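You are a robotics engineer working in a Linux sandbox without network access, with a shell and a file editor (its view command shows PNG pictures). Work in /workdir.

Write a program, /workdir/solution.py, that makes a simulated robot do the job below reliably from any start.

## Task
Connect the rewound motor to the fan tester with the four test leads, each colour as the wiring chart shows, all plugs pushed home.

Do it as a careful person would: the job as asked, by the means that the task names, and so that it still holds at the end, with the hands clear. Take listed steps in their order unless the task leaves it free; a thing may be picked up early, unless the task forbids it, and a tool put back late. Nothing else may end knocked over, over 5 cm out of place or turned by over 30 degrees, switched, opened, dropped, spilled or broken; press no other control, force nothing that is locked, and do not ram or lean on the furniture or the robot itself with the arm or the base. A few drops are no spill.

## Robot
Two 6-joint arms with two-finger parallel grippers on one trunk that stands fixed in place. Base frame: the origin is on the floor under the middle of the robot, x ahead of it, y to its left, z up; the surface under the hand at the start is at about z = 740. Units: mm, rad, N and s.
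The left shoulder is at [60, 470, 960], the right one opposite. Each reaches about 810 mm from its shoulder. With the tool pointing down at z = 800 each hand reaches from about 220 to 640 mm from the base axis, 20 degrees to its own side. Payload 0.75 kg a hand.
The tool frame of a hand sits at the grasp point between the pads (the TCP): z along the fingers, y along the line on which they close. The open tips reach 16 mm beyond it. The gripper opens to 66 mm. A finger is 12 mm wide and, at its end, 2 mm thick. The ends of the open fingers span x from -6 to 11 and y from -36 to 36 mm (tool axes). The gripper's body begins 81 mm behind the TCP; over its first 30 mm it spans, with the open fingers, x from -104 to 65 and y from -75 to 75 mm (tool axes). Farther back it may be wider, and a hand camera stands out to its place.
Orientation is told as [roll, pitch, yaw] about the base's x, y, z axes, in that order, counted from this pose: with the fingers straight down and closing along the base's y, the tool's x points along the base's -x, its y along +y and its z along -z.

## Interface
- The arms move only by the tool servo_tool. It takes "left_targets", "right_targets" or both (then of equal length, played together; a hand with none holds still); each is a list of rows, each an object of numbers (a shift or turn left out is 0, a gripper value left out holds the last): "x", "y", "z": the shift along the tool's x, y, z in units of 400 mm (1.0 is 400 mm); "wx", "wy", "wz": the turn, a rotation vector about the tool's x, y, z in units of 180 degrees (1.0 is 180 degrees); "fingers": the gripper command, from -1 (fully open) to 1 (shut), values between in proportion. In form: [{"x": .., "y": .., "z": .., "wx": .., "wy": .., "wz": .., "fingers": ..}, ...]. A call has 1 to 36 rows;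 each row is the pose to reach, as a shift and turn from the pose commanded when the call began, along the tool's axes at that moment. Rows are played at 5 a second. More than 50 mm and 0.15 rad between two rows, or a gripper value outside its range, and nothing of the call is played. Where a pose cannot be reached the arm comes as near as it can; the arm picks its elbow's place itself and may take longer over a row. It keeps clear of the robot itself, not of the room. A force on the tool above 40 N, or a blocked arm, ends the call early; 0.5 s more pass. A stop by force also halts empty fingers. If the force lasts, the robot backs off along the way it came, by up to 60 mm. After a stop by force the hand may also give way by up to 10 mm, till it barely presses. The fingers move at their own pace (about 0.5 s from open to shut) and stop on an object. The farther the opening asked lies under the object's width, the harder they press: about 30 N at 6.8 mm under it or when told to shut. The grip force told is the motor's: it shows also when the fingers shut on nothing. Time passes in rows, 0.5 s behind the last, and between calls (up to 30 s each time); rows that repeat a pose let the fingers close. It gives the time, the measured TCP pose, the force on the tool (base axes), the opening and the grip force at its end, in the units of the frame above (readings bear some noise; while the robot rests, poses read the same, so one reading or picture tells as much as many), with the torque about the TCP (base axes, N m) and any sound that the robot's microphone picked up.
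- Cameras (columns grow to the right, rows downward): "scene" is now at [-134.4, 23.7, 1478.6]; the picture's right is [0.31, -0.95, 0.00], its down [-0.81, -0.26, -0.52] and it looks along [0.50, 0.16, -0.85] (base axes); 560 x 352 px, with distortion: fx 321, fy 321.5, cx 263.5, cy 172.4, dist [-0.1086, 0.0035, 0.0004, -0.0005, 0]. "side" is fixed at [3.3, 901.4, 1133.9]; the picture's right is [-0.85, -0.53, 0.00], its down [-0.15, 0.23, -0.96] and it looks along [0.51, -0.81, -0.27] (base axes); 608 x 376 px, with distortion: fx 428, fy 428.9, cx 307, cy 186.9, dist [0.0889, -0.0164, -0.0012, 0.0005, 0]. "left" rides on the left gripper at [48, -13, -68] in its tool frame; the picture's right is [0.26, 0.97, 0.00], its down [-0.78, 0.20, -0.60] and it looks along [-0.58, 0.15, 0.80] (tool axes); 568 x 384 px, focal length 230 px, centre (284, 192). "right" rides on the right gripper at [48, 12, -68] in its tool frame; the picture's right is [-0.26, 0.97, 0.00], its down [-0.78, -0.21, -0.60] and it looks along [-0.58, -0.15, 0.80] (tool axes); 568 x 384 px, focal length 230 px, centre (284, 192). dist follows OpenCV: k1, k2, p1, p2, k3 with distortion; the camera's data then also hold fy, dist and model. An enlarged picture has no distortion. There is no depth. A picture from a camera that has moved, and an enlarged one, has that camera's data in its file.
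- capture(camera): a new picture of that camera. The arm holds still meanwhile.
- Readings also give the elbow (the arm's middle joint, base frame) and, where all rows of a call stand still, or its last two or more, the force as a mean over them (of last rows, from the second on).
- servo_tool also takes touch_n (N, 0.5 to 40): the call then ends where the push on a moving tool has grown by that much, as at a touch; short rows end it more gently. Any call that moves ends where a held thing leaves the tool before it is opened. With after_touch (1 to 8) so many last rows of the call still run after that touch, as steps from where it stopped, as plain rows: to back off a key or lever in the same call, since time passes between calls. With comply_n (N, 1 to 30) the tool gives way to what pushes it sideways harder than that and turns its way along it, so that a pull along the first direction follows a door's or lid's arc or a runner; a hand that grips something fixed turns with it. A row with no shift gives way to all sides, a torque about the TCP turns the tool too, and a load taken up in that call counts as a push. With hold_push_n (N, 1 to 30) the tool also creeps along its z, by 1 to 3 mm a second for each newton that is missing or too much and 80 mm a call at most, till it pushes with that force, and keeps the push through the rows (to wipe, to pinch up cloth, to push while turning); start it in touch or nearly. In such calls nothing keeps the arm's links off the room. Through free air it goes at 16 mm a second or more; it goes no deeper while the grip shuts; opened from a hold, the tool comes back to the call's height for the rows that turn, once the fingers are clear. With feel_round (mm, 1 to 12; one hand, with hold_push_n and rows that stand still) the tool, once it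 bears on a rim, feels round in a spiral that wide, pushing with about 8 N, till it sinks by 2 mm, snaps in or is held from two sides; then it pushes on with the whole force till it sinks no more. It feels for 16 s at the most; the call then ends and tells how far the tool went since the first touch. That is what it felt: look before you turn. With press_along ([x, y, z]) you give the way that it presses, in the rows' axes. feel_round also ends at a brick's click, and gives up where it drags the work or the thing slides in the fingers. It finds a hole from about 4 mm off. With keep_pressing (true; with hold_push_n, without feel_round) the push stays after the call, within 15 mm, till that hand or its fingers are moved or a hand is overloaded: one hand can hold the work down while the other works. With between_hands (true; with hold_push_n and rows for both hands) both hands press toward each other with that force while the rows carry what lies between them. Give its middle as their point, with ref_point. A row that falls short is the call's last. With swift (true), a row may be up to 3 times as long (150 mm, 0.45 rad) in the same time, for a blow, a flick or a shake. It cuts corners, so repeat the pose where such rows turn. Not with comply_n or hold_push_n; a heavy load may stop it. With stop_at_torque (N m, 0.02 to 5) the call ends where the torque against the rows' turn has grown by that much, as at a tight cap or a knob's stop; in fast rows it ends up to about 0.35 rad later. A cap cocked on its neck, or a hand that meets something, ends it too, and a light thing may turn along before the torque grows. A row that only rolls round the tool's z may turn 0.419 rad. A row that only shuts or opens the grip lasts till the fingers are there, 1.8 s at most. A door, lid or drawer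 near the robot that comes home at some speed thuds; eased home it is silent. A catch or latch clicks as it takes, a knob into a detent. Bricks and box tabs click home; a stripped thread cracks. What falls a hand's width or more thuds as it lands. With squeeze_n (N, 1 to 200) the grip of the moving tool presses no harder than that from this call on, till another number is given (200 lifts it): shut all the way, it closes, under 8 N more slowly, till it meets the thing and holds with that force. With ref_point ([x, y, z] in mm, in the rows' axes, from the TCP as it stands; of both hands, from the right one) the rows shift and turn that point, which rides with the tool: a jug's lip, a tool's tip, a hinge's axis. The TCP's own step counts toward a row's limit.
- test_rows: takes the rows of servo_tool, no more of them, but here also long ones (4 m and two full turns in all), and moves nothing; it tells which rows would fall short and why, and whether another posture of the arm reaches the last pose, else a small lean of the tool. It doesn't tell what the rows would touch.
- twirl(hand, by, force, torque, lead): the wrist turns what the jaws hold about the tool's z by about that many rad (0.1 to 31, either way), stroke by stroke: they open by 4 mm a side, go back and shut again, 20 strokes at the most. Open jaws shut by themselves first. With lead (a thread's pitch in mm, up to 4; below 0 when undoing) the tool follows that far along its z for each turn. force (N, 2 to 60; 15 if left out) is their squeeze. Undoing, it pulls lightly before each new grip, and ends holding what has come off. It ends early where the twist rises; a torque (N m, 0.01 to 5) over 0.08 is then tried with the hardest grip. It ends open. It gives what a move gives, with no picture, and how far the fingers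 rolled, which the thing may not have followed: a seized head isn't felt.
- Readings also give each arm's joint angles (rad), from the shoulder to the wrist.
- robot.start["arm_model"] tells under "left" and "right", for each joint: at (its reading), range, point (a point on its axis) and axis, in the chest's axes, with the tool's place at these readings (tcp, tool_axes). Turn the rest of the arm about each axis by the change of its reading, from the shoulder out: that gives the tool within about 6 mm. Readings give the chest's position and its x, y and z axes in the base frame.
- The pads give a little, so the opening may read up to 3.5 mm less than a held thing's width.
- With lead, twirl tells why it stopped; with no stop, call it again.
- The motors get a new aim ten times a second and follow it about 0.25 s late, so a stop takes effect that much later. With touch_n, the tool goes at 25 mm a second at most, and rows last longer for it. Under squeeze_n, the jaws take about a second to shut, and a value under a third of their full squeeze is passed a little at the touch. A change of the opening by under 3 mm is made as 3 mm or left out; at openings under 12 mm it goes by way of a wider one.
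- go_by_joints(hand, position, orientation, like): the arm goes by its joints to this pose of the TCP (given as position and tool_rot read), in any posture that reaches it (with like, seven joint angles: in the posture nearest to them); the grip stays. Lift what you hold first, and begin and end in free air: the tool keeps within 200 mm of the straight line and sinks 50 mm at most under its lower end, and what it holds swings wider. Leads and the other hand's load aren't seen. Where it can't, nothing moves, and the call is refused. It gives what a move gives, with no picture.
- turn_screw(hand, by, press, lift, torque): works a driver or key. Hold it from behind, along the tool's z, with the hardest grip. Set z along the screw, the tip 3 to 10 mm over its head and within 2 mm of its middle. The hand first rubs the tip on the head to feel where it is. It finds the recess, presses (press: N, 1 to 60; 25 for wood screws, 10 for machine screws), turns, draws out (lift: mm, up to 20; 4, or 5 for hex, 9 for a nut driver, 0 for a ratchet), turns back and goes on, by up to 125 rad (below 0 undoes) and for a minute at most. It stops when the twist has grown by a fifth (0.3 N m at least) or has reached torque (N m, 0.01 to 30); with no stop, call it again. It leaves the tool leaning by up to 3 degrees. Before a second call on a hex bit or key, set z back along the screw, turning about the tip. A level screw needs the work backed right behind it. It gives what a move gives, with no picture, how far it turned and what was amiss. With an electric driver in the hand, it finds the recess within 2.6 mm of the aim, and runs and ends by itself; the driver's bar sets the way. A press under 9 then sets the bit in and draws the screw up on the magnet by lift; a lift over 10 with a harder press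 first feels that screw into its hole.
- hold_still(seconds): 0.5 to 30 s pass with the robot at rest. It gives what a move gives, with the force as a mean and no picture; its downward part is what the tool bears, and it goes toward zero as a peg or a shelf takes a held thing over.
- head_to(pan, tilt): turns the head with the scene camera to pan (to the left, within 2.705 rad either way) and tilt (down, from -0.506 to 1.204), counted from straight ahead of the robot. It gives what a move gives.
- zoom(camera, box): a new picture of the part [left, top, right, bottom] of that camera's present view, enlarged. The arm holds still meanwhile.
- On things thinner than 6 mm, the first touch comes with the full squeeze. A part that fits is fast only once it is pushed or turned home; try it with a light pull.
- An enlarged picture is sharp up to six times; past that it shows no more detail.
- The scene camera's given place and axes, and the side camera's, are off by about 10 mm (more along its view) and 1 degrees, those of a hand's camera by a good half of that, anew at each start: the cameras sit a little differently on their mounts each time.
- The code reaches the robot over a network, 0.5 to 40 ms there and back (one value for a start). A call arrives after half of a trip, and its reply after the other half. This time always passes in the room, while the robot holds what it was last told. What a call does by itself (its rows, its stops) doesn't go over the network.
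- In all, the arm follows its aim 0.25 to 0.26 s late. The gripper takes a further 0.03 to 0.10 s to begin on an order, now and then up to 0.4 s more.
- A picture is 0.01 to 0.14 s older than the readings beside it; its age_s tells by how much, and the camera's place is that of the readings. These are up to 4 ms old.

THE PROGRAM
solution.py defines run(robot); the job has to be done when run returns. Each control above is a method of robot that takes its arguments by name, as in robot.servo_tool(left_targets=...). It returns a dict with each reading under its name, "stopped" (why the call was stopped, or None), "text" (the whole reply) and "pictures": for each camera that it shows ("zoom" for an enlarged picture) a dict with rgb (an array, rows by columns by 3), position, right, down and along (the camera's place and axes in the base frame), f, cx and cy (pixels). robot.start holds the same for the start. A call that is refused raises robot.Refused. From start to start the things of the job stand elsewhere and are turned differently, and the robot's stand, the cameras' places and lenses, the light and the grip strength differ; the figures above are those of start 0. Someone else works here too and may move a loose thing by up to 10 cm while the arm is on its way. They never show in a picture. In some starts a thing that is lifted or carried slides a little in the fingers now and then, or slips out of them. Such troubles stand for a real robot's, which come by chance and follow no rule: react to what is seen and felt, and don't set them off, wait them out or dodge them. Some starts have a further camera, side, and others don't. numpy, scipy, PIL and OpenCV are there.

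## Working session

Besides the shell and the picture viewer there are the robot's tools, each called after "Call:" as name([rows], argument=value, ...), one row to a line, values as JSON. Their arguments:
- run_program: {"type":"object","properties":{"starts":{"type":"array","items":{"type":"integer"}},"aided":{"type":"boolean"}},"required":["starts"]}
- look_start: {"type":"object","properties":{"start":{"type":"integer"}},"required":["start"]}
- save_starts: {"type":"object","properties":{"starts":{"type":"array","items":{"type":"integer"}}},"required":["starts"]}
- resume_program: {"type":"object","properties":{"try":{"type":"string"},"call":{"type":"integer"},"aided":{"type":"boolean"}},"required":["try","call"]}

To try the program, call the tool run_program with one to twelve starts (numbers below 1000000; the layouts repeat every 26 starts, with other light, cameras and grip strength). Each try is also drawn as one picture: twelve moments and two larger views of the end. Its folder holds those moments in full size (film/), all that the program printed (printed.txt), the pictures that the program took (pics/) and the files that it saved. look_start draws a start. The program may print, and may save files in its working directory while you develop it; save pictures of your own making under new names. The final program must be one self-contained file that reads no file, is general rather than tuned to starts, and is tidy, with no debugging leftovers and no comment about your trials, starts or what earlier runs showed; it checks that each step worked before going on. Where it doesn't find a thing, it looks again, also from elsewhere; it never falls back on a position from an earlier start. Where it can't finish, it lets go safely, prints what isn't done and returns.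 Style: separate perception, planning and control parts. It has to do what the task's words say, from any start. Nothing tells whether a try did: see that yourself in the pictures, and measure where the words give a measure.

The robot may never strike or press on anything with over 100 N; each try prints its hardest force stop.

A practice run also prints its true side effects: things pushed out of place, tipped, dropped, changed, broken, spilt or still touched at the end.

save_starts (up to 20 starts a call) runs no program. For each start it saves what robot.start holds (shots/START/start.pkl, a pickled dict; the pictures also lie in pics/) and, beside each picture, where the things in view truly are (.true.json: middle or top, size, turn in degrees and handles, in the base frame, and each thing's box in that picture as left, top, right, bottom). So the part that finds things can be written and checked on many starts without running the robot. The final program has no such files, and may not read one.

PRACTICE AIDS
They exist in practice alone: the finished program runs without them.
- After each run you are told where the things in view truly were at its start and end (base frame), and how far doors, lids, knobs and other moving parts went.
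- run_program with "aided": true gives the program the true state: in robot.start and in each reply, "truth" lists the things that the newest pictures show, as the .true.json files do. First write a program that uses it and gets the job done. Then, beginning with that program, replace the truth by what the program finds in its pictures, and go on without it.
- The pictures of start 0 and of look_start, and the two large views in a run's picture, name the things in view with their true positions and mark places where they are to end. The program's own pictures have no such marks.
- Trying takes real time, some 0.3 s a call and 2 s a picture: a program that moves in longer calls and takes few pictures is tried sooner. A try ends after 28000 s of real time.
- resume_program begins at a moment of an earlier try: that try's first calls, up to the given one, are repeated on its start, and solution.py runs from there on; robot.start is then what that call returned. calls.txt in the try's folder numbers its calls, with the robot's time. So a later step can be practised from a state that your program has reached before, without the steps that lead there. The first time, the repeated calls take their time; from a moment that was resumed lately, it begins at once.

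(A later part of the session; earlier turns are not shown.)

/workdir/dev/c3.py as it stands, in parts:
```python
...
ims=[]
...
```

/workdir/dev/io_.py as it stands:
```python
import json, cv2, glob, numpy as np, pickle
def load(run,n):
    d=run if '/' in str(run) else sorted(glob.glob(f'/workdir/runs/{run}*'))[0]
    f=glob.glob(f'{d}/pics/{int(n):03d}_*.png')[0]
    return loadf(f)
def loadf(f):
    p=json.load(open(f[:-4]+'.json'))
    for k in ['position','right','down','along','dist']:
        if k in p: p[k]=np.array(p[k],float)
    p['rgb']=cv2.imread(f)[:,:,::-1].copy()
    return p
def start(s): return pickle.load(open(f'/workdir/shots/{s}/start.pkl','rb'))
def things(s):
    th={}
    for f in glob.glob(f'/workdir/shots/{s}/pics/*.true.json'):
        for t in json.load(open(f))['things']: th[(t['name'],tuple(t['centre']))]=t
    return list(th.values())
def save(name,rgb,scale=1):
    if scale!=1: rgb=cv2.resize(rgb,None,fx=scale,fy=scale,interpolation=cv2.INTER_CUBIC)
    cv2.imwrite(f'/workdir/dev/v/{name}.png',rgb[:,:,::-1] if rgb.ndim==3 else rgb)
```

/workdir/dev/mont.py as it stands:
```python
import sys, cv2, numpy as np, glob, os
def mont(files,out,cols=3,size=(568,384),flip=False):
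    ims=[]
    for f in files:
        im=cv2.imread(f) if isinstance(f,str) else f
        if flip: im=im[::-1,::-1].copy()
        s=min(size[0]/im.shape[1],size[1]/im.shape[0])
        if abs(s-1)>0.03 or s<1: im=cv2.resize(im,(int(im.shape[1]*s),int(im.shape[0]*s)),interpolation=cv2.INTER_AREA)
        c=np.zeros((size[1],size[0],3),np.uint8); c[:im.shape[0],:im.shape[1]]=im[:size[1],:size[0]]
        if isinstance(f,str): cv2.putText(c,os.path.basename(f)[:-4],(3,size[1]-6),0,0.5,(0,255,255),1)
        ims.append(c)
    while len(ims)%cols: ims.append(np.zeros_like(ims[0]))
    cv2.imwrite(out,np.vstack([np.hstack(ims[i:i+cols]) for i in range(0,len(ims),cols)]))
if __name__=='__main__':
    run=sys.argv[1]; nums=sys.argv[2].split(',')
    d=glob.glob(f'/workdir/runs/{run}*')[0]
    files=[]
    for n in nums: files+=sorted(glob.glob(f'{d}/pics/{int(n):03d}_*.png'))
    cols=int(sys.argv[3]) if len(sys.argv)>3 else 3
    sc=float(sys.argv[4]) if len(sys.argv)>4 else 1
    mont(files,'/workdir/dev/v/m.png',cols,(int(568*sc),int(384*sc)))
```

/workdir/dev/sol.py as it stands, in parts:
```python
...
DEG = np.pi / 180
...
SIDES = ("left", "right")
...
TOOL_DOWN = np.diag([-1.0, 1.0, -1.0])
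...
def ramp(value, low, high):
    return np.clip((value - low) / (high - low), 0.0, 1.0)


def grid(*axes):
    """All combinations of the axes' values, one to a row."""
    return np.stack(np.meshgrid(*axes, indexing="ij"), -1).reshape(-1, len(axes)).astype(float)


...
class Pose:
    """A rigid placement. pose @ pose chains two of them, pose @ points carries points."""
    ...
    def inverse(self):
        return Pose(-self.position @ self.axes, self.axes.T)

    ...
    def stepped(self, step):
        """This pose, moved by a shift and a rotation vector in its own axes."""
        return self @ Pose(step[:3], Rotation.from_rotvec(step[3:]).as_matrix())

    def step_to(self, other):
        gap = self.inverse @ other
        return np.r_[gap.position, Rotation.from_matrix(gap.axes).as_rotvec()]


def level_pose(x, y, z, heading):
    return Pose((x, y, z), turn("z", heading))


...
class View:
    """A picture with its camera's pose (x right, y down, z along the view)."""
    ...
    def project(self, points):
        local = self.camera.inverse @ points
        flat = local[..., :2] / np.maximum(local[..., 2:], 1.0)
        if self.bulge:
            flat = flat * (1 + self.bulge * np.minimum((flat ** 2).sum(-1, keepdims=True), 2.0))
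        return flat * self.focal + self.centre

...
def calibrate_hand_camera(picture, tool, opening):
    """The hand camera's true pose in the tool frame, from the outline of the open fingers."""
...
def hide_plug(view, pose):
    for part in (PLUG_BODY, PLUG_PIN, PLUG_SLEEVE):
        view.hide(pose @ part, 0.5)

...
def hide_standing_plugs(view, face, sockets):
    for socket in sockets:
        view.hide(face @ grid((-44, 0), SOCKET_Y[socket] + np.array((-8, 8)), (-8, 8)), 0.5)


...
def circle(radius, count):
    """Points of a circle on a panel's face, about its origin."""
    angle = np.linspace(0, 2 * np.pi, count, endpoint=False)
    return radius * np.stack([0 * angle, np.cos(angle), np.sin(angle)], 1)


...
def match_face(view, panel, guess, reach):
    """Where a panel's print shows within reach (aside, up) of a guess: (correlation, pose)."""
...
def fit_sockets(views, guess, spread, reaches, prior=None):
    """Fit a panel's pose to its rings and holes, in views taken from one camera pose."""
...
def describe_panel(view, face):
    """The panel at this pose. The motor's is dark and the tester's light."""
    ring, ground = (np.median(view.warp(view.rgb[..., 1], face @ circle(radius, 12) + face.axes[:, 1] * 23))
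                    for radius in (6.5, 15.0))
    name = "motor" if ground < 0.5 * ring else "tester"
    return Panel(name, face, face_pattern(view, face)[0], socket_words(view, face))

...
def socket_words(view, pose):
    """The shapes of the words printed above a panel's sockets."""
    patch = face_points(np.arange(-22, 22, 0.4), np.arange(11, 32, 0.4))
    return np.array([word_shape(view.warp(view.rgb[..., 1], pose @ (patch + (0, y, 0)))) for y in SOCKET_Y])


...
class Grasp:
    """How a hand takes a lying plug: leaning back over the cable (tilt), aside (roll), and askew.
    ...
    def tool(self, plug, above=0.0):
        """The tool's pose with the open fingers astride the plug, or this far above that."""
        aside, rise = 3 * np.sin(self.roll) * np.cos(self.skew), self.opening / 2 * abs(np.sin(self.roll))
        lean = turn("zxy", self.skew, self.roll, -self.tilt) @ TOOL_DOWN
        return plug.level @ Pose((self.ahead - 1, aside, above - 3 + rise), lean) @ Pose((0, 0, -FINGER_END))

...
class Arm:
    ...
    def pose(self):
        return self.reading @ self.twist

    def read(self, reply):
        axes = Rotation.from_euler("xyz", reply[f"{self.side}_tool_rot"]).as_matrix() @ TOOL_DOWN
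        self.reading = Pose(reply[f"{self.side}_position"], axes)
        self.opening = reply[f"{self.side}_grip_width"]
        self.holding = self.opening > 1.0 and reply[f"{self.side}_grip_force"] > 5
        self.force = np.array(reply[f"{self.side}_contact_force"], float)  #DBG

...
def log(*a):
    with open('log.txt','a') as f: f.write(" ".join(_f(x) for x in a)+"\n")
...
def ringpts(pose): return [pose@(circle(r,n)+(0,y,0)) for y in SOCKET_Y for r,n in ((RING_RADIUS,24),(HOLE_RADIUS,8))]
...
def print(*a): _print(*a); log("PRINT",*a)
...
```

View /workdir/dev/v/m.png

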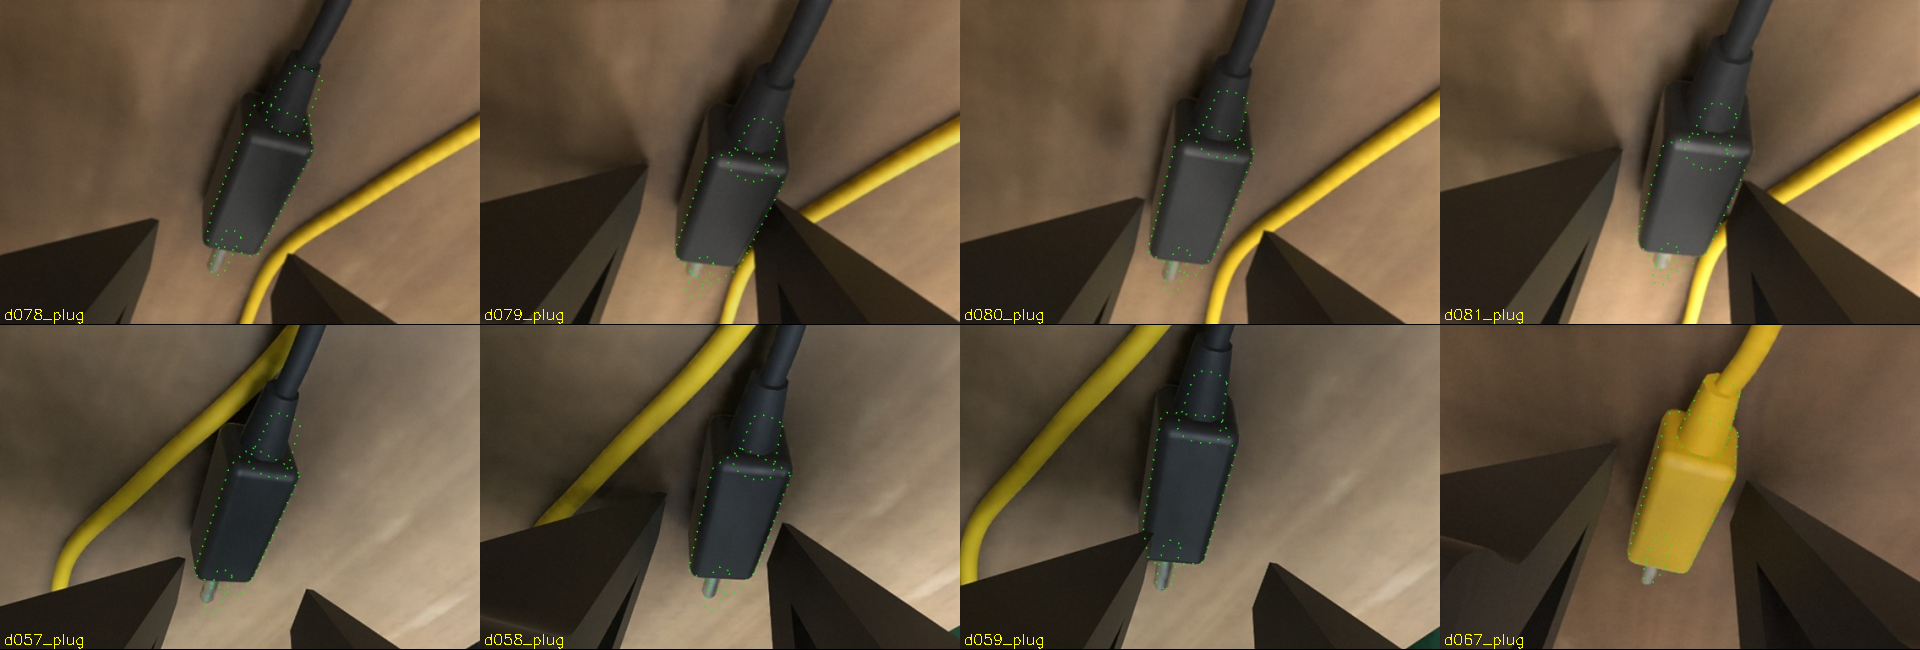

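```bash
cd /workdir/runs/042_start3; grep -A40 "call 175" log.txt | cut -c1-170 | grep -v "^  *d[0-9]"; grep -E "^track tester|^panel" log.txt | cut -c1-80 | uniq | head -30
```

```text
CHOICE blue tester 0.00 (right 30.00 10.00 15.00 0.00 False) call 175
sight ((1.30 [ 16.5 -25.5   0. ] 2.50))
refit [ 467.7 -170.9  751.9] [-96.9   2.3  -1.7] 0.97 149
direction 151 0.99 144 0.95
refit [ 464.7 -165.4  750.8] [-95.5   3.3  -0.6] 1.00 169
direction 171 1.00 151 0.97
refit [ 463.2 -166.6  749.7] [-95.7   3.9  -2.5] 0.86 128
  edge [-1.9 -4.2 -2.9] [ 0.7 -0.6 -0.6]
  edge [-0.3  0.   0.6] [ 0.  -0.1  0.1]
refit [ 461.6 -163.9  751.8] [-95.5   3.1  -1.6] 1.00 124
astride 0.90 2.30 0.92 [-13.  -13.7  18.7]
soft width 20.70 [-15.1 -11.2  22.9]
width 12.20 [-12.5 -10.2  18.4]
held [-2.  -0.1  0.7][0.  0.6 0. ] abs [-2.4 -0.1  0.1][ 0.  10.6  0. ] 0.96 55
track tester 0.36 [-0.4 90.8  0. ][0.  0.  1.4]
insertion 11.32 (7.00 15.00)
lookout 0.79 [6.4 1.6 5.4][-0.4 -0.1 -0.1] 0.79 168
twist [0. 0. 0.][-0.3  1.5  4.1]
held [ 0.2  0.  -0. ][ 0.  -0.1 -0. ] abs [-2.2 -0.1  0. ][ 0.  10.5  0. ] 0.96 52
measure [-2.2  2.1 -1.3][-0.   0.  -0.1] 1.00 42
  tip [-13.4   2.3  10.7]
  edge [-2.2 11.9  8. ] [-1.6 -0.6 -0.7]
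  edge [-8.9 11.  -1.8] [-0.9  0.5 -0.9]
  edge [-11.   10.3  -2.2] [-0.6  0.5 -1. ]
  edge [-10.6   9.8  -2.3] [-0.3  0.7 -0.7]
held [0.1 0.  0. ][ 0.  -0.5 -0. ] abs [-2.2 -0.1  0. ][ 0. 10.  0.] 1.00 52
measure [-1.  -0.5  0.2][ 0.  -0.   0.1] 0.48 44
  tip [-15.2   8.8  -2.4]
  edge [-8.3  8.8  0.4] [-0.3  0.3 -0.8]
  edge [-6.9  9.   0.8] [-1.1 -0.  -0.9]
   stopped: stopped in row 5 (right hand): the arm was blocked (hand on something outside); the commanded pose is now the  call 210
TROUBLE the right arm was stopped: stopped in row 5 (right hand): the arm was blocked (hand on something outside); the commanded pose is now the measured one call 210
lay aside ([410.  -50.  746.5] -7.23)
PRINT Setback: the right arm was stopped: stopped in row 5 (right hand): the arm was blocked (hand on something outside); the commanded pose is now the measured one.
panel motor 1.00 [522.  165.4 788.5] 6.39
panel tester 0.99 [556.8 -60.4 788.5] -8.33
track tester 0.99 [ 0. -0.  0.][ 0.  0. -0.]
track tester 0.24 [177.5 101.4   0. ][  0.    0.  -13.8]
track tester 0.90 [ 0. -0.  0.][ 0.  0. -0.]
track tester 0.91 [ 0. -0.  0.][ 0.  0. -0.]
track tester 0.36 [-0.4 90.8  0. ][0.  0.  1.4]
track tester 0.91 [ 0. -0.  0.][ 0.  0. -0.]
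track tester 0.55 [ 0. -0.  0.][ 0.  0. -0.]
track tester 0.90 [ 0. -0.  0.][ 0.  0. -0.]
track tester 0.62 [ 0. -0.  0.][ 0.  0. -0.]
track tester 0.91 [ 0. -0.  0.][ 0.  0. -0.]
track tester 0.63 [ 0. -0.  0.][ 0.  0. -0.]
track tester 0.90 [ 0. -1.  0.][ 0.  0. -0.]
track tester 0.74 [ 0. -1.  0.][ 0.  0. -0.]
track tester 0.90 [ 0. -0.  0.][ 0.  0. -0.]
track tester 0.48 [ 0. -0.  0.][ 0.  0. -0.]
track tester 0.81 [ -0.1 -16.9   0. ][0.  0.  6.2]
track tester 0.49 [0. 0. 0.][ 0.  0. -0.]
track tester 0.89 [0. 0. 0.][ 0.  0. -0.]
track tester 0.64 [-13.2 -24.1   0. ][0.  0.  9.6]
track tester 0.45 [ 1.8 -0.7  0. ][0.  0.  1.3]
```

View /workdir/runs/042_start3/film.png

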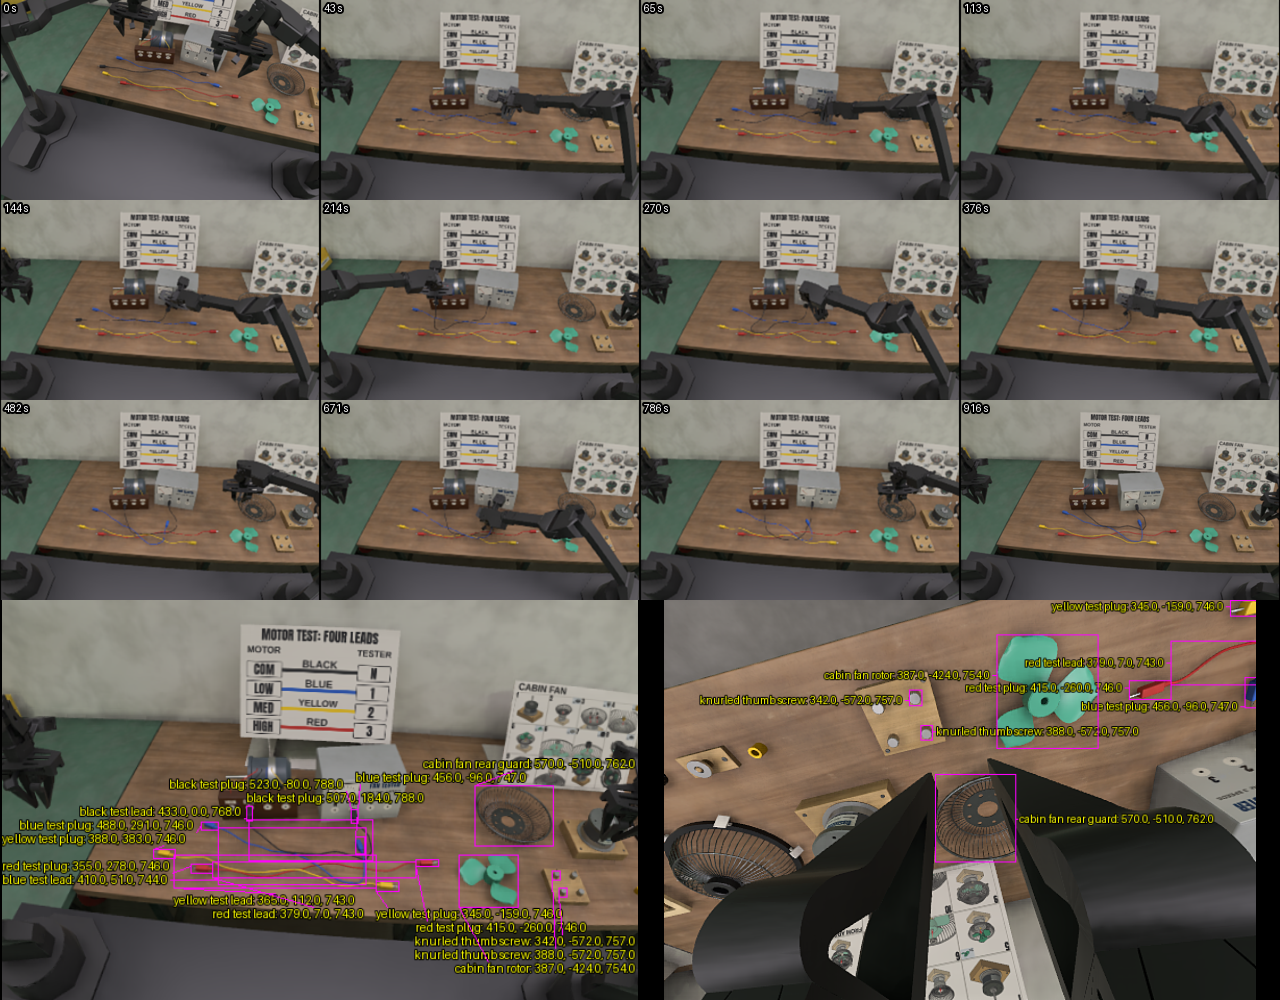

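```bash
cd /workdir/runs/042_start3; grep -A62 "call 54" log.txt | cut -c1-170 | grep -v -E "^  (press|enter|edge)" | tail -34; grep -h "^lookout" ../04[02]_start*/log.txt ../033_start*/log.txt | cut -c9-90 | sort -n | head -24
```

```text
width 12.00 [-3.7 -3.8  9.8]
held [-0.9  0.1  1.9][ 0.  -1.4 -0. ] abs [-0.4  0.1 -1.1][ 0.  13.6 -0. ] 0.87 45
track tester 0.24 [177.5 101.4   0. ][  0.    0.  -13.8]
insertion 17.30 (7.00 20.00)
      d014_high
lookout 0.73 [ 12.8 -43.6  12.8][-2.1 -2.4  2.7] 0.76 206
twist [0. 0. 0.][0.1 1.4 4. ]
held [ 0.1 -0.  -0.4][ 0.  -1.7 -0. ] abs [-0.4  0.  -1.5][ 0.  11.8 -0. ] 0.87 46
      d016_near
measure [-1.3  4.3 -1.7][-0.1  0.   0.1] 1.00 26
  tip [-13.   -4.4   2.8]
held [ 0.2 -0.1 -0.2][ 0.  -0.7 -0. ] abs [-0.3 -0.  -1.7][ 0.  11.2 -0.1] 0.89 48
      d019_near
measure [-1.9 -0.7 -0.3][-0.   0.   0.1] 0.92 46
  tip [-2.5  1.2  0.7]
held [ 0.3 -0.  -0.2][ 0.  -0.4 -0. ] abs [-0.  -0.1 -1.9][ 0.  10.8 -0.1] 0.93 51
      d022_near
measure [-0.5 -0.2 -0. ][-0.   0.   0.1] 0.98 60
  tip [-4.5  1.1  0.1]
held [ 0.2 -0.1 -0.1][ 0.  -0.2 -0. ] abs [ 0.1 -0.1 -2.1][ 0.  10.6 -0.1] 0.91 49
      d025_near
measure [-0.3 -0.4 -0. ][-0.  0.  0.] 0.97 59
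  tip [-4.5  0.3 -0.7]
entered? [ 6.5  0.4 -0.4] [-13.1 -12.2   2.2]
--
TROUBLE the tester's sockets are not where they were seen call 540
lay aside None
PRINT Setback: the tester's sockets are not where they were seen.
PRINT Not done: the blue lead is not plugged into the motor.
PRINT Not done: the blue lead is not plugged into the tester.
PRINT Not done: the yellow lead is not plugged into the motor.
PRINT Not done: the yellow lead is not plugged into the tester.
PRINT Not done: the red lead is not plugged into the motor.
PRINT Not done: the red lead is not plugged into the tester.
0.42 [-36.1  86.4  19. ][-0.6  0.8 -1.4] 0.09 6
0.49 [9.4 0.1 8.6][-1.  -0.5 -0.5] 0.70 149
0.61 [ 27.1 -14.6  13.2][ 4.8 -3.5 -6.7] 0.93 122
0.63 [ 26.8 -14.1  13. ][ 4.9 -3.6 -6.6] 0.95 122
0.63 [6.2 5.2 7.8][0.1 0.3 0.4] 0.83 180
0.65 [7.3 1.8 8.4][ 0.2 -0.2 -0.4] 0.83 182
0.66 [5.7 6.6 8.2][ 0.8 -0.1  0.4] 0.80 175
0.67 [17.6 17.  -3.5][0.3 0.9 0.1] 0.89 34
0.67 [24.1 11.2  2.2][-0.9 -2.1 -0.2] 0.88 65
0.69 [21.3 11.2  0.8][-0.2 -0.8 -0.7] 0.95 60
0.70 [6.1 2.2 6.7][-0.  -0.2  0.2] 0.83 175
0.71 [ 2.4 15.7 -4.1][2.2 2.9 0.6] 0.82 223
0.72 [10.8 -7.5  7.6][-1.5 -2.9  2.3] 0.95 250
0.73 [ 12.8 -43.6  12.8][-2.1 -2.4  2.7] 0.76 206
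0.73 [-15.5 -17.1   1.7][-0.5  0.1 -0.1] 0.86 229
0.73 [5.8 2.5 6.3][-0.4  0.2 -0. ] 0.84 178
0.75 [9.9 2.7 9.2][-2.3 -2.3  2.9] 0.99 269
0.79 [6.4 1.6 5.4][-0.4 -0.1 -0.1] 0.79 168
0.80 [-14.2 -15.9   2.2][-0.4 -0.2  0.2] 0.91 192
0.81 [15.8  6.   0.2][ 0.4 -1.2  0.7] 0.99 113
0.82 [-19.1 -11.2   1.2][0.  0.2 2.6] 0.96 236
0.84 [12.6  4.4 -1.7][ 0.4  0.9 -1.4] 0.97 220
0.84 [17.7 -7.2  3.8][ 3.3  2.5 -4.5] 0.92 130
0.84 [19.  24.3 -0.1][2.1 0.1 2. ] 0.99 151
```

```bash
cd /workdir/dev; python3 -c "
from mont import mont
R='../runs/042_start3/'
import glob
f=sorted(glob.glob(R+'d*_high.jpg'))
mont([f[0],R+'d017_wide.jpg',f[2],f[3]],'v/m.png',2,(760,514))"; cat src/e_chart.py
```

```text
# =================================================================================================
# Perception: the wiring chart
# =================================================================================================

def ink_colour(passed):
    """The name of an ink that lets this share of the paper's red, green and blue through."""
    red, green, blue = passed
    if max(passed) - min(passed) < 0.15:
        return "black"
    return "blue" if blue > red else "yellow" if green - blue > red - green else "red"


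def find_chart_bars(view, middle):
    """The chart's coloured bars about an upright plane through a point, or None.

    Returns each colour's left and right end in that plane, which need not be the board's own.
    """
    plane = Pose(middle) @ face_points(np.arange(-560.0, 561), np.arange(-200.0, 261))
    image = blurred(view.warp(view.rgb, plane), 0.8)
    paper = cv2.morphologyEx(image, cv2.MORPH_CLOSE, np.ones((45, 1))) + 1
    passed = image / paper
    ink = (passed.min(2) < 0.68) & (paper.min(2) > 0.6 * paper.max(2)) & (paper.min(2) > 60)
    labels, _ = ndimage.label(ndimage.binary_opening(ink, np.ones((5, 21))))
    bars = {colour: [] for colour in COLOURS}
    for index, (_, span) in enumerate(ndimage.find_objects(labels), 1):
        if 130 < span.stop - span.start < 300:
            rows, columns = np.nonzero(labels == index)
            line = np.polyfit(columns, rows, 1)
            if np.std(rows - np.polyval(line, columns)) < 4.5:
                ends = [plane[0, x] - (0, 0, np.polyval(line, x)) for x in (span.start, span.stop - 1)]
                bars[ink_colour(np.median(passed[rows, columns], 0))].append(np.array(ends))

    def unevenness(stack):
        steps = np.diff(sorted(stack, key=lambda bar: bar[0, 2]), axis=0)
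        return np.abs(steps - steps.mean(0)).max()

    stack = min(itertools.product(*bars.values()), key=unevenness, default=None)
    return dict(zip(COLOURS, stack)) if stack and unevenness(stack) < 12 else None


def word_shape(patch):
    """The word amid a patch, brought to a standard place and size."""
    ink = np.abs(patch - np.median(np.r_[patch[0], patch[-1], patch[:, 0], patch[:, -1]]))
    strength = np.percentile(ink, 97) + 1e-3
    labels, _ = ndimage.label(ink > 0.45 * strength)
    rim = np.r_[labels[0], labels[-1], labels[:, 0], labels[:, -1], 0]
    rows, columns = np.nonzero(~np.isin(labels, rim))
    if len(rows) < 20:
        return np.zeros(48 * 24)
    places = grid(np.linspace(-2.1, 2.1, 48), np.linspace(-2.0, 2.0, 24))
    places = places * (columns.std(), rows.std()) + (columns.mean(), rows.mean())
    shape = blurred(sample(ink.astype(np.float32), places).reshape(48, 24), 1.0).ravel()
    return unit(shape - shape.mean())


def chart_words(view, bars, end):
    """The shapes of the words at the left (0) or right (1) ends of the bars, in COLOURS' order."""
    rows = sorted(COLOURS, key=lambda colour: -bars[colour][0, 2])
    ends = view.project(np.concatenate([bars[colour] for colour in rows]))
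    to_picture = cv2.findHomography(grid(range(4), (0, 1)), ends)[0]
    box = grid(np.linspace(-0.345, 0.345, 48), np.linspace(-0.195, 0.195, 86)).reshape(48, 86, 2)
    boxes = [box + (rows.index(colour), 1.235 if end else -0.235) for colour in COLOURS]
    return np.array([word_shape(sample(view.rgb[..., 1], cv2.perspectiveTransform(box, to_picture)))
                     for box in boxes])


def socket_words(view, pose):
    """The shapes of the words printed above a panel's sockets."""
    patch = face_points(np.arange(-22, 22, 0.4), np.arange(11, 32, 0.4))
    return np.array([word_shape(view.warp(view.rgb[..., 1], pose @ (patch + (0, y, 0)))) for y in SOCKET_Y])


def match_words(on_chart, on_panel):
    """Each colour's socket by the likeness of the words, or None if that is in doubt."""
    likeness = on_chart @ on_panel.T
    ranked = sorted((likeness[range(4), order].sum(), order) for order in itertools.permutations(range(4)))
    (second, _), (best, order) = ranked[-2:]
    return dict(zip(COLOURS, order)) if best > 2.2 and best - second > 0.15 else None
```

View /workdir/dev/v/m.png

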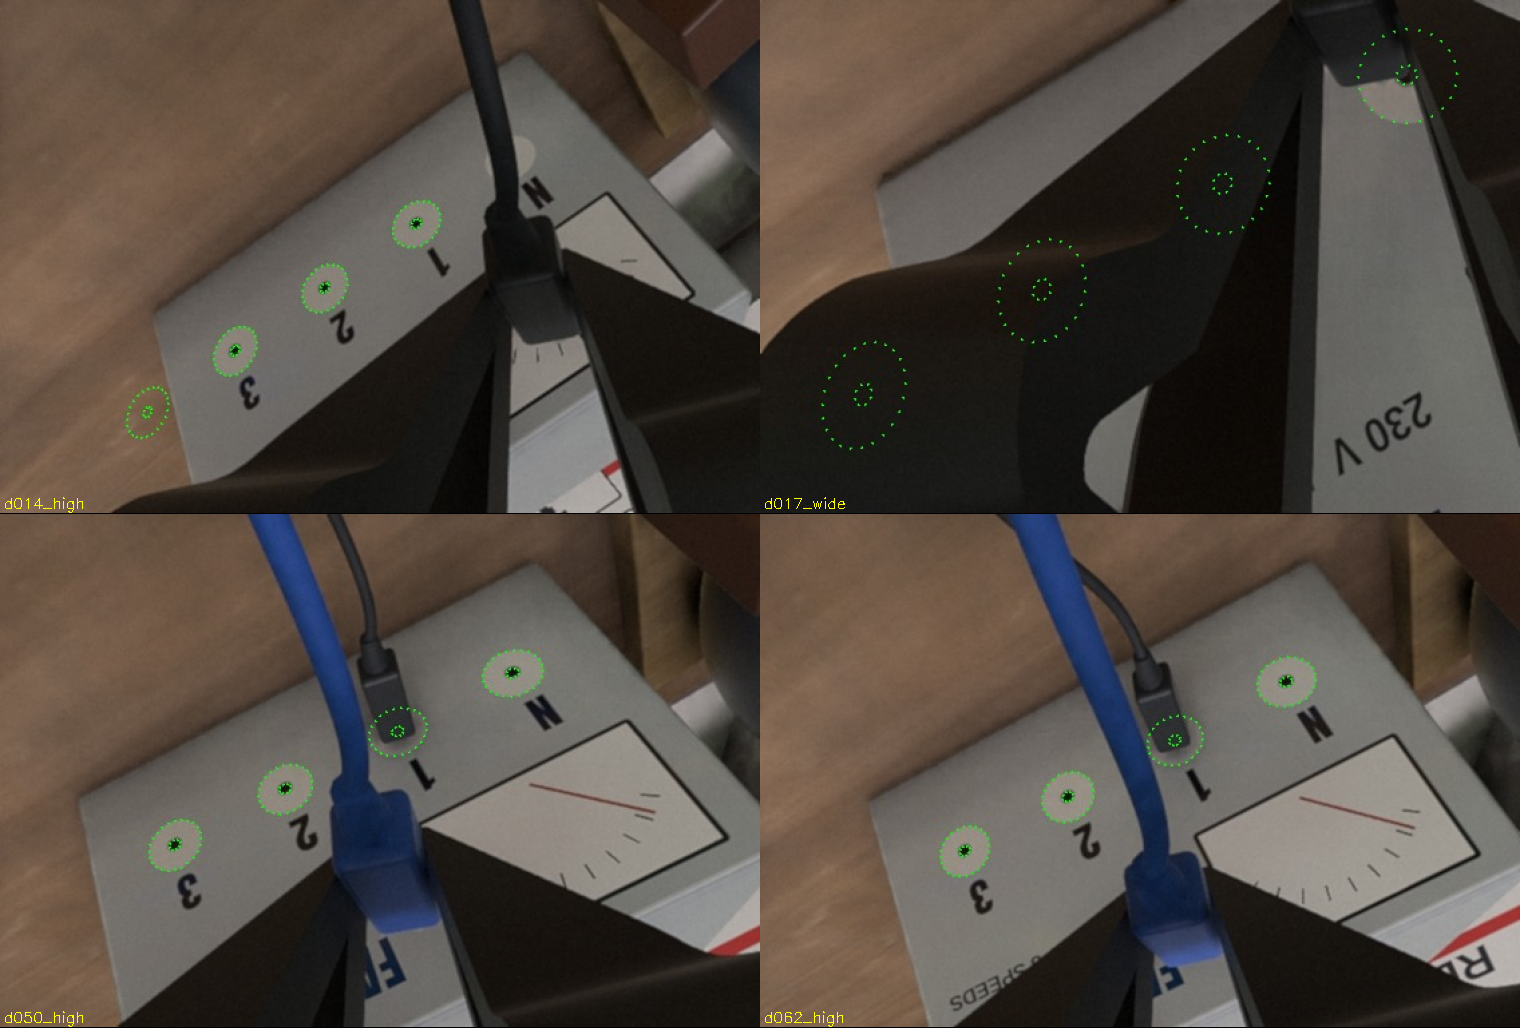

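```bash
cd /workdir/dev; cat > corpus.py <<'E'
"""Pairs the overlays of old runs with their pictures: corpus.pkl holds (run, kind, pic file, side, mount, log context)."""
import glob,re,pickle,sys,os,json,cv2,numpy as np
import sol; from sol import *
from io_ import loadf
sol.log=lambda *a:None
def small(f): return cv2.resize(cv2.imread(f),(36,24),interpolation=cv2.INTER_AREA).astype(np.float32)
def build(d):
    pics=sorted(glob.glob(d+'/pics/*_zoom.png'),key=lambda f:int(os.path.basename(f).split('_')[0])); S=np.array([small(f) for f in pics])
    mounts={}
    for side in SIDES:
        first=loadf(glob.glob(d+f'/pics/000_{side}.png')[0]) if glob.glob(d+f'/pics/000_{side}.png') else None
        f=[f for f in sorted(glob.glob(d+f'/pics/*_{side}.png')) if '/000_' not in f][0]
        s=1 if side=='left' else -1
        from io_ import start
        st=start(0); rd=Pose(st[side+'_position'],Rotation.from_euler('xyz',st[side+'_tool_rot']).as_matrix()@TOOL_DOWN)
        n=int(d.split('start')[-1])
        if os.path.exists(f'/workdir/shots/{n}'):
            st=start(n); rd=Pose(st[side+'_position'],Rotation.from_euler('xyz',st[side+'_tool_rot']).as_matrix()@TOOL_DOWN)
        stated=rd.inverse@View(st['pictures'][side]).camera
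        p=loadf(f); m,share=calibrate_hand_camera(p,View(p).camera@stated.inverse,66.0); mounts[side]=(stated,m)
    out=[]; lines=open(d+'/log.txt').read().splitlines(); ctx={}; last=0
    for i,l in enumerate(lines):
        if l.startswith('panel'): w=re.findall(r'-?\d+\.?\d*',l); ctx[l.split()[1]]=[float(x) for x in w[1:5]]
        if l.startswith('CHOICE'): ctx['choice']=l; ctx['nth']=0
        if l.startswith('held'): ctx['held']=l
        m=re.match(r'\s+(d\d+_(plug|high))',l)
        if m and 'choice' in ctx:
            e=np.abs(S-small(f'{d}/{m.group(1)}.jpg')).mean((1,2,3)); e[:last]=999; k=e.argmin(); last=k
            side='left' if 'left' in ctx['choice'] else 'right'
            out.append(dict(ctx,run=d,kind=m.group(2),overlay=f'{d}/{m.group(1)}.jpg',pic=pics[k],err=e[k],side=side,mounts=mounts[side],before=lines[i-1],after=lines[i+1] if i+1<len(lines) else ''))
            ctx['nth']+=1
    return out
def view_of(c,opening):
    p=loadf(c['pic']); stated,m=c['mounts']; tool=View(p).camera@stated.inverse
    return View(p,tool@m,tool,opening)
if __name__=='__main__':
    C=pickle.load(open('corpus.pkl','rb')) if os.path.exists('corpus.pkl') else []
    for a in sys.argv[1:]:
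        for d in sorted(glob.glob(f'/workdir/runs/{a}*')): C=[c for c in C if c['run']!=d]+build(d); print(d,len(C),max(c['err'] for c in C))
    pickle.dump(C,open('corpus.pkl','wb'))
E
python3 corpus.py 033 040 042; grep -h -E "^CHOICE" ../runs/033_start0/log.txt | head -2; ls ../runs/042_start3/pics | head -40 | grep png | tr '\n' ' '
```

```text
/workdir/runs/033_start0 57 0.44328704
/workdir/runs/033_start1 97 0.48186728
/workdir/runs/033_start2 143 0.48186728
/workdir/runs/033_start3 189 0.48186728
/workdir/runs/033_start4 274 0.48881173
/workdir/runs/033_start5 359 0.48881173
/workdir/runs/040_start0 410 0.48881173
/workdir/runs/040_start3 474 0.48881173
/workdir/runs/042_start3 539 0.48881173
/workdir/runs/042_start4 620 0.49421296
/workdir/runs/042_start5 674 0.49421296
/workdir/runs/042_start6 720 0.49421296
/workdir/runs/042_start7 764 0.49421296
/workdir/runs/042_start8 811 0.49421296
CHOICE yellow motor 2.10 (left 20.00 0.00 0.00 0.00 False) call 19
CHOICE yellow tester 5.59 (left 25.00 20.00 15.00 0.00 False) call 68
000_left.png 000_right.png 000_scene.png 000_side.png 003_left.png 007_right.png 011_scene.png 012_zoom.png 013_zoom.png 014_zoom.png 015_zoom.png 016_zoom.png 017_zoom.png 018_zoom.png 019_zoom.png 020_zoom.png 021_zoom.png 022_zoom.png 026_zoom.png 027_zoom.png 
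```

```bash
cd /workdir/dev; cat > t16.py <<'E'
from corpus import *
C=[c for c in pickle.load(open('corpus.pkl','rb')) if c['kind']=='high']
P={}
def panel_of(c,name):
    if (c['run'],name) not in P:
        x,y,z,h=c[name]; face=level_pose(x,y,z,h*DEG); best=None
        for f in sorted(glob.glob(c['run']+'/pics/*_zoom.png'))[:6]:
            v=View(loadf(f)); px=v.project(face@grid((0,),(-100,100),(-15,33)))
            if (px>0).all() and (px<v.size).all() and (best is None or v.focal[0]>best.focal[0]): best=v
        P[c['run'],name]=describe_panel(best,face)
    return P[c['run'],name]
SOCK={'motor':dict(black=1,blue=2,yellow=3,red=0),'tester':dict(black=0,blue=1,yellow=2,red=3)}
def cases():
    done={}
    for c in C:
        w=c['choice'].split(); colour,name=w[1],w[2]; panel=panel_of(c,name); v=view_of(c,12.0)
        n=[float(x) for x in re.findall(r'-?\d+\.?\d*',c['held'].split('abs')[1])][:6]
        held=Grasp('left',20*DEG).held.stepped(np.r_[n[:3],np.array(n[3:])*DEG]); hide_plug(v,v.tool@held)
        panel.plugs={k:col for k,col in done.get((c['run'],name),{}).items() if col!=colour}
        yield c,v,panel,colour,held
        done.setdefault((c['run'],name),{})[SOCK[name][colour]]=colour
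if __name__=='__main__':
  for c,v,panel,colour,held in cases():
    like,face=match_face(v,panel,panel.pose,(100,36)); hide_standing_plugs(v,face,panel.plugs)
    fit=fit_sockets([v],face,(20,20,20,.1,.1,.1),(3,2,1,1),panel.pose)
    f=fit.pose if fit.share>0.4 else face
    sc=[(socket_words(v,f@Pose((0,s,0)))*panel.words).sum(1) for s in (0,-46,46)]
    print(c['run'][-10:],c['overlay'][-13:-9],panel.name[0],'%.2f %.2f'%(like,fit.share),panel.pose.step_to(f)[:3],np.round(sc[0]*10).astype(int),np.round(sc[1]*10).astype(int),np.round(sc[2]*10).astype(int))
E
python3 t16.py > v/t16.txt; wc -l v/t16.txt; awk 'NR%3==0' v/t16.txt; grep 042_start3 v/t16.txt | head -1
```

```text
115 v/t16.txt
033_start0 d056 t 0.72 0.66 [-11.7 -60.    1.3] [7 7 7 0] [6 7 0 0] [ 0 10 10 10]
033_start1 d006 m 0.94 1.00 [14.3 17.2 -1. ] [10  6  6 10] [6 6 6 5] [0 8 5 6]
033_start1 d048 m 0.96 0.97 [16.4 17.   0.5] [ 5 10 10 10] [8 8 6 0] [0 5 8 6]
033_start1 d090 t 0.83 0.71 [ 7.9 22.8  0.8] [ 0 10 10 -2] [ 6  7 -2  0] [3 0 6 7]
033_start2 d020 t 0.93 0.94 [-1.  21.3  5.2] [10 10  0 10] [7 0 7 0] [0 7 7 0]
033_start2 d061 m 0.90 0.86 [-1.9  9.8  4.5] [ 5 10 10 10] [8 8 6 0] [0 6 8 5]
033_start2 d102 t 0.92 0.91 [ 0.1 20.6  7.1] [10 10 10  0] [7 7 0 0] [0 7 7 6]
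033_start3 d042 m 0.94 1.00 [-2.  -1.9 -2.3] [10  7 10 10] [7 8 6 0] [0 8 6 6]
033_start3 d081 m 0.86 0.52 [-3.6 -5.9  1.5] [0 0 0 9] [0 0 6 0] [0 0 0 0]
033_start4 d027 t 0.65 0.83 [  6.5 -74.1   9. ] [6 6 7 0] [6 6 0 0] [ 0 10 10 10]
033_start4 d086 m 0.67 0.94 [  9.2 -29.2  12.9] [ 0 10 10 10] [8 8 6 0] [0 0 8 6]
033_start4 d138 m 0.64 0.97 [ 20.8 -23.3  17.7] [10  6  0 10] [6 0 6 0] [0 8 5 0]
033_start5 d018 m 0.91 0.99 [20.7 26.1  1.4] [10  3  0 10] [4 0 6 0] [0 8 2 0]
033_start5 d068 m 0.90 0.94 [23.9 24.9 -1.1] [ 3 10 10 10] [8 8 6 0] [0 3 7 6]
033_start5 d120 m 0.38 0.24 [ 10.8 -82.   21.5] [7 7 0 0] [8 0 0 0] [6 8 5 0]
033_start5 d147 m 0.42 0.31 [ 0.  24.3 32.1] [0 4 8 4] [4 7 4 0] [0 0 3 5]
040_start0 d006 m 0.82 0.96 [-19.2 -11.2   1.2] [10 10  0 10] [8 0 6 0] [0 8 7 0]
040_start0 d047 t 0.74 0.91 [-12.7 -13.7   1.8] [ 0 10 10 10] [7 7 7 0] [0 0 7 6]
040_start0 d094 t 0.89 0.92 [ -9.6 -15.    3.3] [10 10 10  0] [7 7 0 0] [0 7 7 6]
040_start3 d048 m 0.86 0.99 [ -5.1 -10.8  -1.5] [10  5 10 10] [6 7 6 0] [0 8 6 6]
040_start3 d090 t 0.83 0.94 [ 9.3 -0.   3. ] [10 10 10 10] [7 7 6 0] [0 7 7 7]
040_start3 d129 t 0.87 0.86 [11.2  1.6  8.7] [10 10  9  6] [ 7  8  6 -1] [0 7 7 6]
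042_start3 d050 t 0.72 0.79 [9.9 2.5 8.5] [10 10 10 10] [7 7 7 3] [0 6 7 7]
042_start3 d091 t 0.64 0.83 [9.3 3.3 9.8] [10 10 10 10] [ 7  7  7 -1] [0 6 7 7]
042_start3 d141 t 0.29 0.51 [ 16.9 -71.5  10.9] [7 0 7 0] [0 6 0 0] [10 10  0 10]
042_start4 d039 m 0.71 0.83 [27.4 70.9 14.9] [0 0 6 8] [0 6 8 6] [0 0 0 5]
042_start4 d131 m 0.72 0.95 [ 19.  -25.5  11.3] [ 3 10 10 10] [9 8 6 0] [0 4 7 6]
042_start5 d006 t 0.84 0.97 [12.6  4.4 -1.7] [10 10  0 10] [7 0 7 0] [0 7 7 0]
042_start5 d048 m 0.91 0.98 [23.3 24.4 -1.7] [ 4 10 10 10] [8 8 6 7] [4 4 7 6]
042_start5 d098 m 0.64 0.48 [ 8.1 20.3  6.7] [10  7  3  0] [7 3 0 0] [0 8 5 3]
042_start6 d022 t 0.71 0.95 [10.7 -7.6  7.7] [10  0 10 10] [0 7 6 1] [0 7 0 7]
042_start6 d063 t 0.85 0.98 [10.1 -8.3  5.2] [10 10 10 10] [7 7 6 0] [0 7 7 7]
042_start6 d099 t 0.86 0.93 [13.  -8.3  6.8] [10 10  0  0] [6 0 0 0] [0 7 6 0]
042_start7 d039 t 0.85 0.88 [  5.7 -23.1   0.3] [10 10 10 10] [8 7 7 0] [-4  7  7  7]
042_start7 d085 m 0.94 0.99 [ 2.4 -9.2  2.3] [ 0  8 10 10] [7 8 6 0] [0 0 8 6]
042_start8 d006 m 0.93 1.00 [ 1.8 15.  -4.9] [10  8  7 10] [8 8 6 0] [0 8 7 7]
042_start8 d048 t 0.90 0.92 [26.4 -8.8  1.9] [10 10 10 10] [7 7 7 0] [0 7 7 6]
042_start8 d103 t 0.84 0.67 [ 30.9 -24.    3.5] [ 0 10 10  4] [7 7 5 0] [0 0 6 6]
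042_start3 d014 t 0.73 0.76 [ 12.6 -43.6  12.9] [7 7 7 0] [6 6 0 0] [10 10 10 10]
```

```bash
cd /workdir/dev; cat > t17.py <<'E'
from t16 import *
from mont import mont
T=[];F=[];ims=[]
for c,v,panel,colour,held in cases():
    like,face=match_face(v,panel,panel.pose,(100,36)); hide_standing_plugs(v,face,panel.plugs)
    fit=fit_sockets([v],face,(20,20,20,.1,.1,.1),(3,2,1,1),panel.pose)
    f=fit.pose if fit.share>0.4 else face
    sc=np.array([(socket_words(v,f@Pose((0,s,0)))*panel.words).sum(1) for s in (0,-46,46,-92,92)])
    k=ramp(sc,.85,.95).sum(1); b=k.argmax()
    T.append(np.sort(sc[b])[::-1]); F.append(np.delete(sc,b,0).max())
    if T[-1][1]<0.93 or F[-1]>0.87 or b:
        print(c['run'][-10:],c['overlay'][-13:-9],panel.name[0],'%.2f %.2f'%(like,fit.share),b,np.round(T[-1]*100),round(F[-1]*100),c['after'][:70])
        if T[-1][0]<0.95:
            im=v.rgb.astype(np.uint8)[:,:,::-1].copy()
            for pts in ringpts(f):
                for p in v.project(pts): cv2.circle(im,(int(p[0]),int(p[1])),1,(0,255,0),-1)
            ims.append(im)
mont(ims,'v/m.png',4,(480,325))
E
python3 t17.py
```

```text
033_start0 d056 t 0.72 0.66 2 [99. 98. 97.  0.] 73 lookout 0.73 [-15.5 -17.1   1.7][-0.5  0.1 -0.1] 0.86 229
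033_start2 d087 m 0.85 0.51 0 [61. 57.  0.  0.] 63 lookout 0.94 [-4.   9.3  1.3][-0.1  0.3 -0.1] 0.84 66
033_start3 d025 t 0.89 0.98 0 [99.  0.  0.  0.] 67 lookout 0.89 [11.8 -1.2  7.3][-2.5 -2.5  2.5] 0.99 245
033_start3 d081 m 0.86 0.52 0 [94.  0.  0.  0.] 69 lookout 0.87 [-1.2 -2.1  0.5][ 0.6  1.6 -0.3] 0.96 86
033_start4 d006 m 0.60 0.93 0 [98. 59. 33.  0.] 77 lookout 0.61 [ 27.1 -14.6  13.2][ 4.8 -3.5 -6.7] 0.93 122
033_start4 d027 t 0.65 0.83 2 [99. 99. 98.  0.] 67 lookout 0.91 [ 13.1 -31.4  15. ][-2.4 -0.9 -2.5] 0.98 266
033_start4 d044 m 0.71 0.96 3 [99. 99. 99. 60.] 78 lookout 0.97 [19.6 -6.7  1.4][2.5 1.9 0.3] 0.95 205
033_start4 d126 t 0.66 0.76 3 [89.  0.  0.  0.] 63 lookout 0.95 [ 18.5 -13.3   4.9][ 2.  -0.3  0.8] 0.97 145
033_start5 d092 t 0.75 0.97 0 [  0.   0.   0. -11.] 0 lookout 0.81 [15.8  6.   0.2][ 0.4 -1.2  0.7] 0.99 113
033_start5 d104 m 0.34 0.22 0 [55.  0.  0.  0.] 58 lookout 0.67 [24.1 11.2  2.2][-0.9 -2.1 -0.2] 0.88 65
033_start5 d120 m 0.38 0.24 0 [73. 66.  0.  0.] 84 lookout 0.92 [17.8  4.5 -3.2][-0.6  1.7 -0.3] 0.88 80
033_start5 d124 m 0.51 0.18 0 [51.  3.  0.  0.] 58 lookout 0.69 [21.3 11.2  0.8][-0.2 -0.8 -0.7] 0.95 60
033_start5 d136 m 0.29 0.11 0 [0. 0. 0. 0.] 0 lookout 0.90 [21.3  5.2  0.7][-0.1  0.1 -0.2] 0.88 84
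033_start5 d147 m 0.42 0.31 0 [76. 38. 37.  0.] 71 lookout 0.91 [26.4 13.6 -0.5][0.3 0.  1.5] 0.95 61
033_start5 d160 m 0.31 0.14 0 [ 63.  24.   0. -11.] 68 lookout 0.87 [22.  13.1  1.8][1.2 0.2 1.4] 0.73 16
033_start5 d171 t 0.62 0.14 0 [85. 83. 30.  0.] 71 lookout 0.93 [16.3  6.8  3.9][ 2.8 -1.  -0.7] 0.73 74
040_start3 d117 m 0.87 0.61 0 [98. 19.  0.  0.] 74 lookout 0.93 [ 0.3 -1.3  3.9][ 0.2 -0.  -0.1] 0.99 68
042_start3 d014 t 0.73 0.76 2 [99. 99. 98. 96.] 68 lookout 0.73 [ 12.8 -43.6  12.8][-2.1 -2.4  2.7] 0.76 206
042_start3 d126 t 0.45 0.67 2 [100.  99.  99.  99.] 70 lookout 0.63 [6.2 5.2 7.8][0.1 0.3 0.4] 0.83 180
042_start3 d141 t 0.29 0.51 2 [99. 98. 98.  0.] 70 lookout 0.49 [9.4 0.1 8.6][-1.  -0.5 -0.5] 0.70 149
042_start4 d006 m 0.63 0.95 0 [ 99.  60.  26. -13.] 78 lookout 0.63 [ 26.8 -14.1  13. ][ 4.9 -3.6 -6.6] 0.95 122
042_start4 d023 t 0.66 0.83 2 [99. 99. 98.  0.] 67 lookout 0.87 [ 12.8 -31.9  15.2][-2.5 -1.  -2.6] 0.98 264
042_start4 d039 m 0.71 0.83 3 [99. 99. 67. 54.] 76 lookout 0.95 [24.8 -9.3  6. ][1.9 0.5 0.3] 0.98 211
042_start4 d105 t 0.63 0.81 3 [99. 99. 98.  0.] 70 lookout 0.93 [ 16.6 -24.3  13.3][-0.9 -0.6 -0.2] 0.97 150
042_start4 d149 m 0.45 0.40 0 [69. 36.  0.  0.] 59 lookout 0.88 [20.6 -7.9 10.3][ 0.7 -0.5  0.7] 0.89 73
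042_start5 d021 m 0.83 0.99 0 [76. 46.  0.  0.] 65 lookout 0.84 [19.  24.3 -0.1][2.1 0.1 2. ] 0.99 151
042_start5 d098 m 0.64 0.48 0 [98. 74. 34.  0.] 81 lookout 0.67 [17.6 17.  -3.5][0.3 0.9 0.1] 0.89 34
042_start5 d116 t 0.93 0.71 0 [99.  0.  0.  0.] 68 lookout 0.92 [14.5  5.6  1.7][ 2.2 -0.4 -0.8] 0.73 77
042_start7 d115 m 0.36 0.29 0 [29. 11.  0.  0.] 55 lookout 0.42 [-36.1  86.4  19. ][-0.6  0.8 -1.4] 0.09 6
042_start8 d021 t 0.96 0.98 0 [99.  0.  0.  0.] 70 lookout 0.96 [ 23.5 -12.4   4. ][-4.5 -1.7 -0. ] 0.98 234
042_start8 d063 m 0.94 0.99 0 [100.  49.   0. -34.] 76 lookout 0.95 [ 7.9 13.5  0.4][-0.6 -0.2 -0.3] 0.99 90
042_start8 d115 m 0.87 0.90 0 [99. 84. 46. 30.] 83 lookout 0.89 [ 7.2 19.  -0.6][ 1.3  0.8 -0.1] 0.94 29
```

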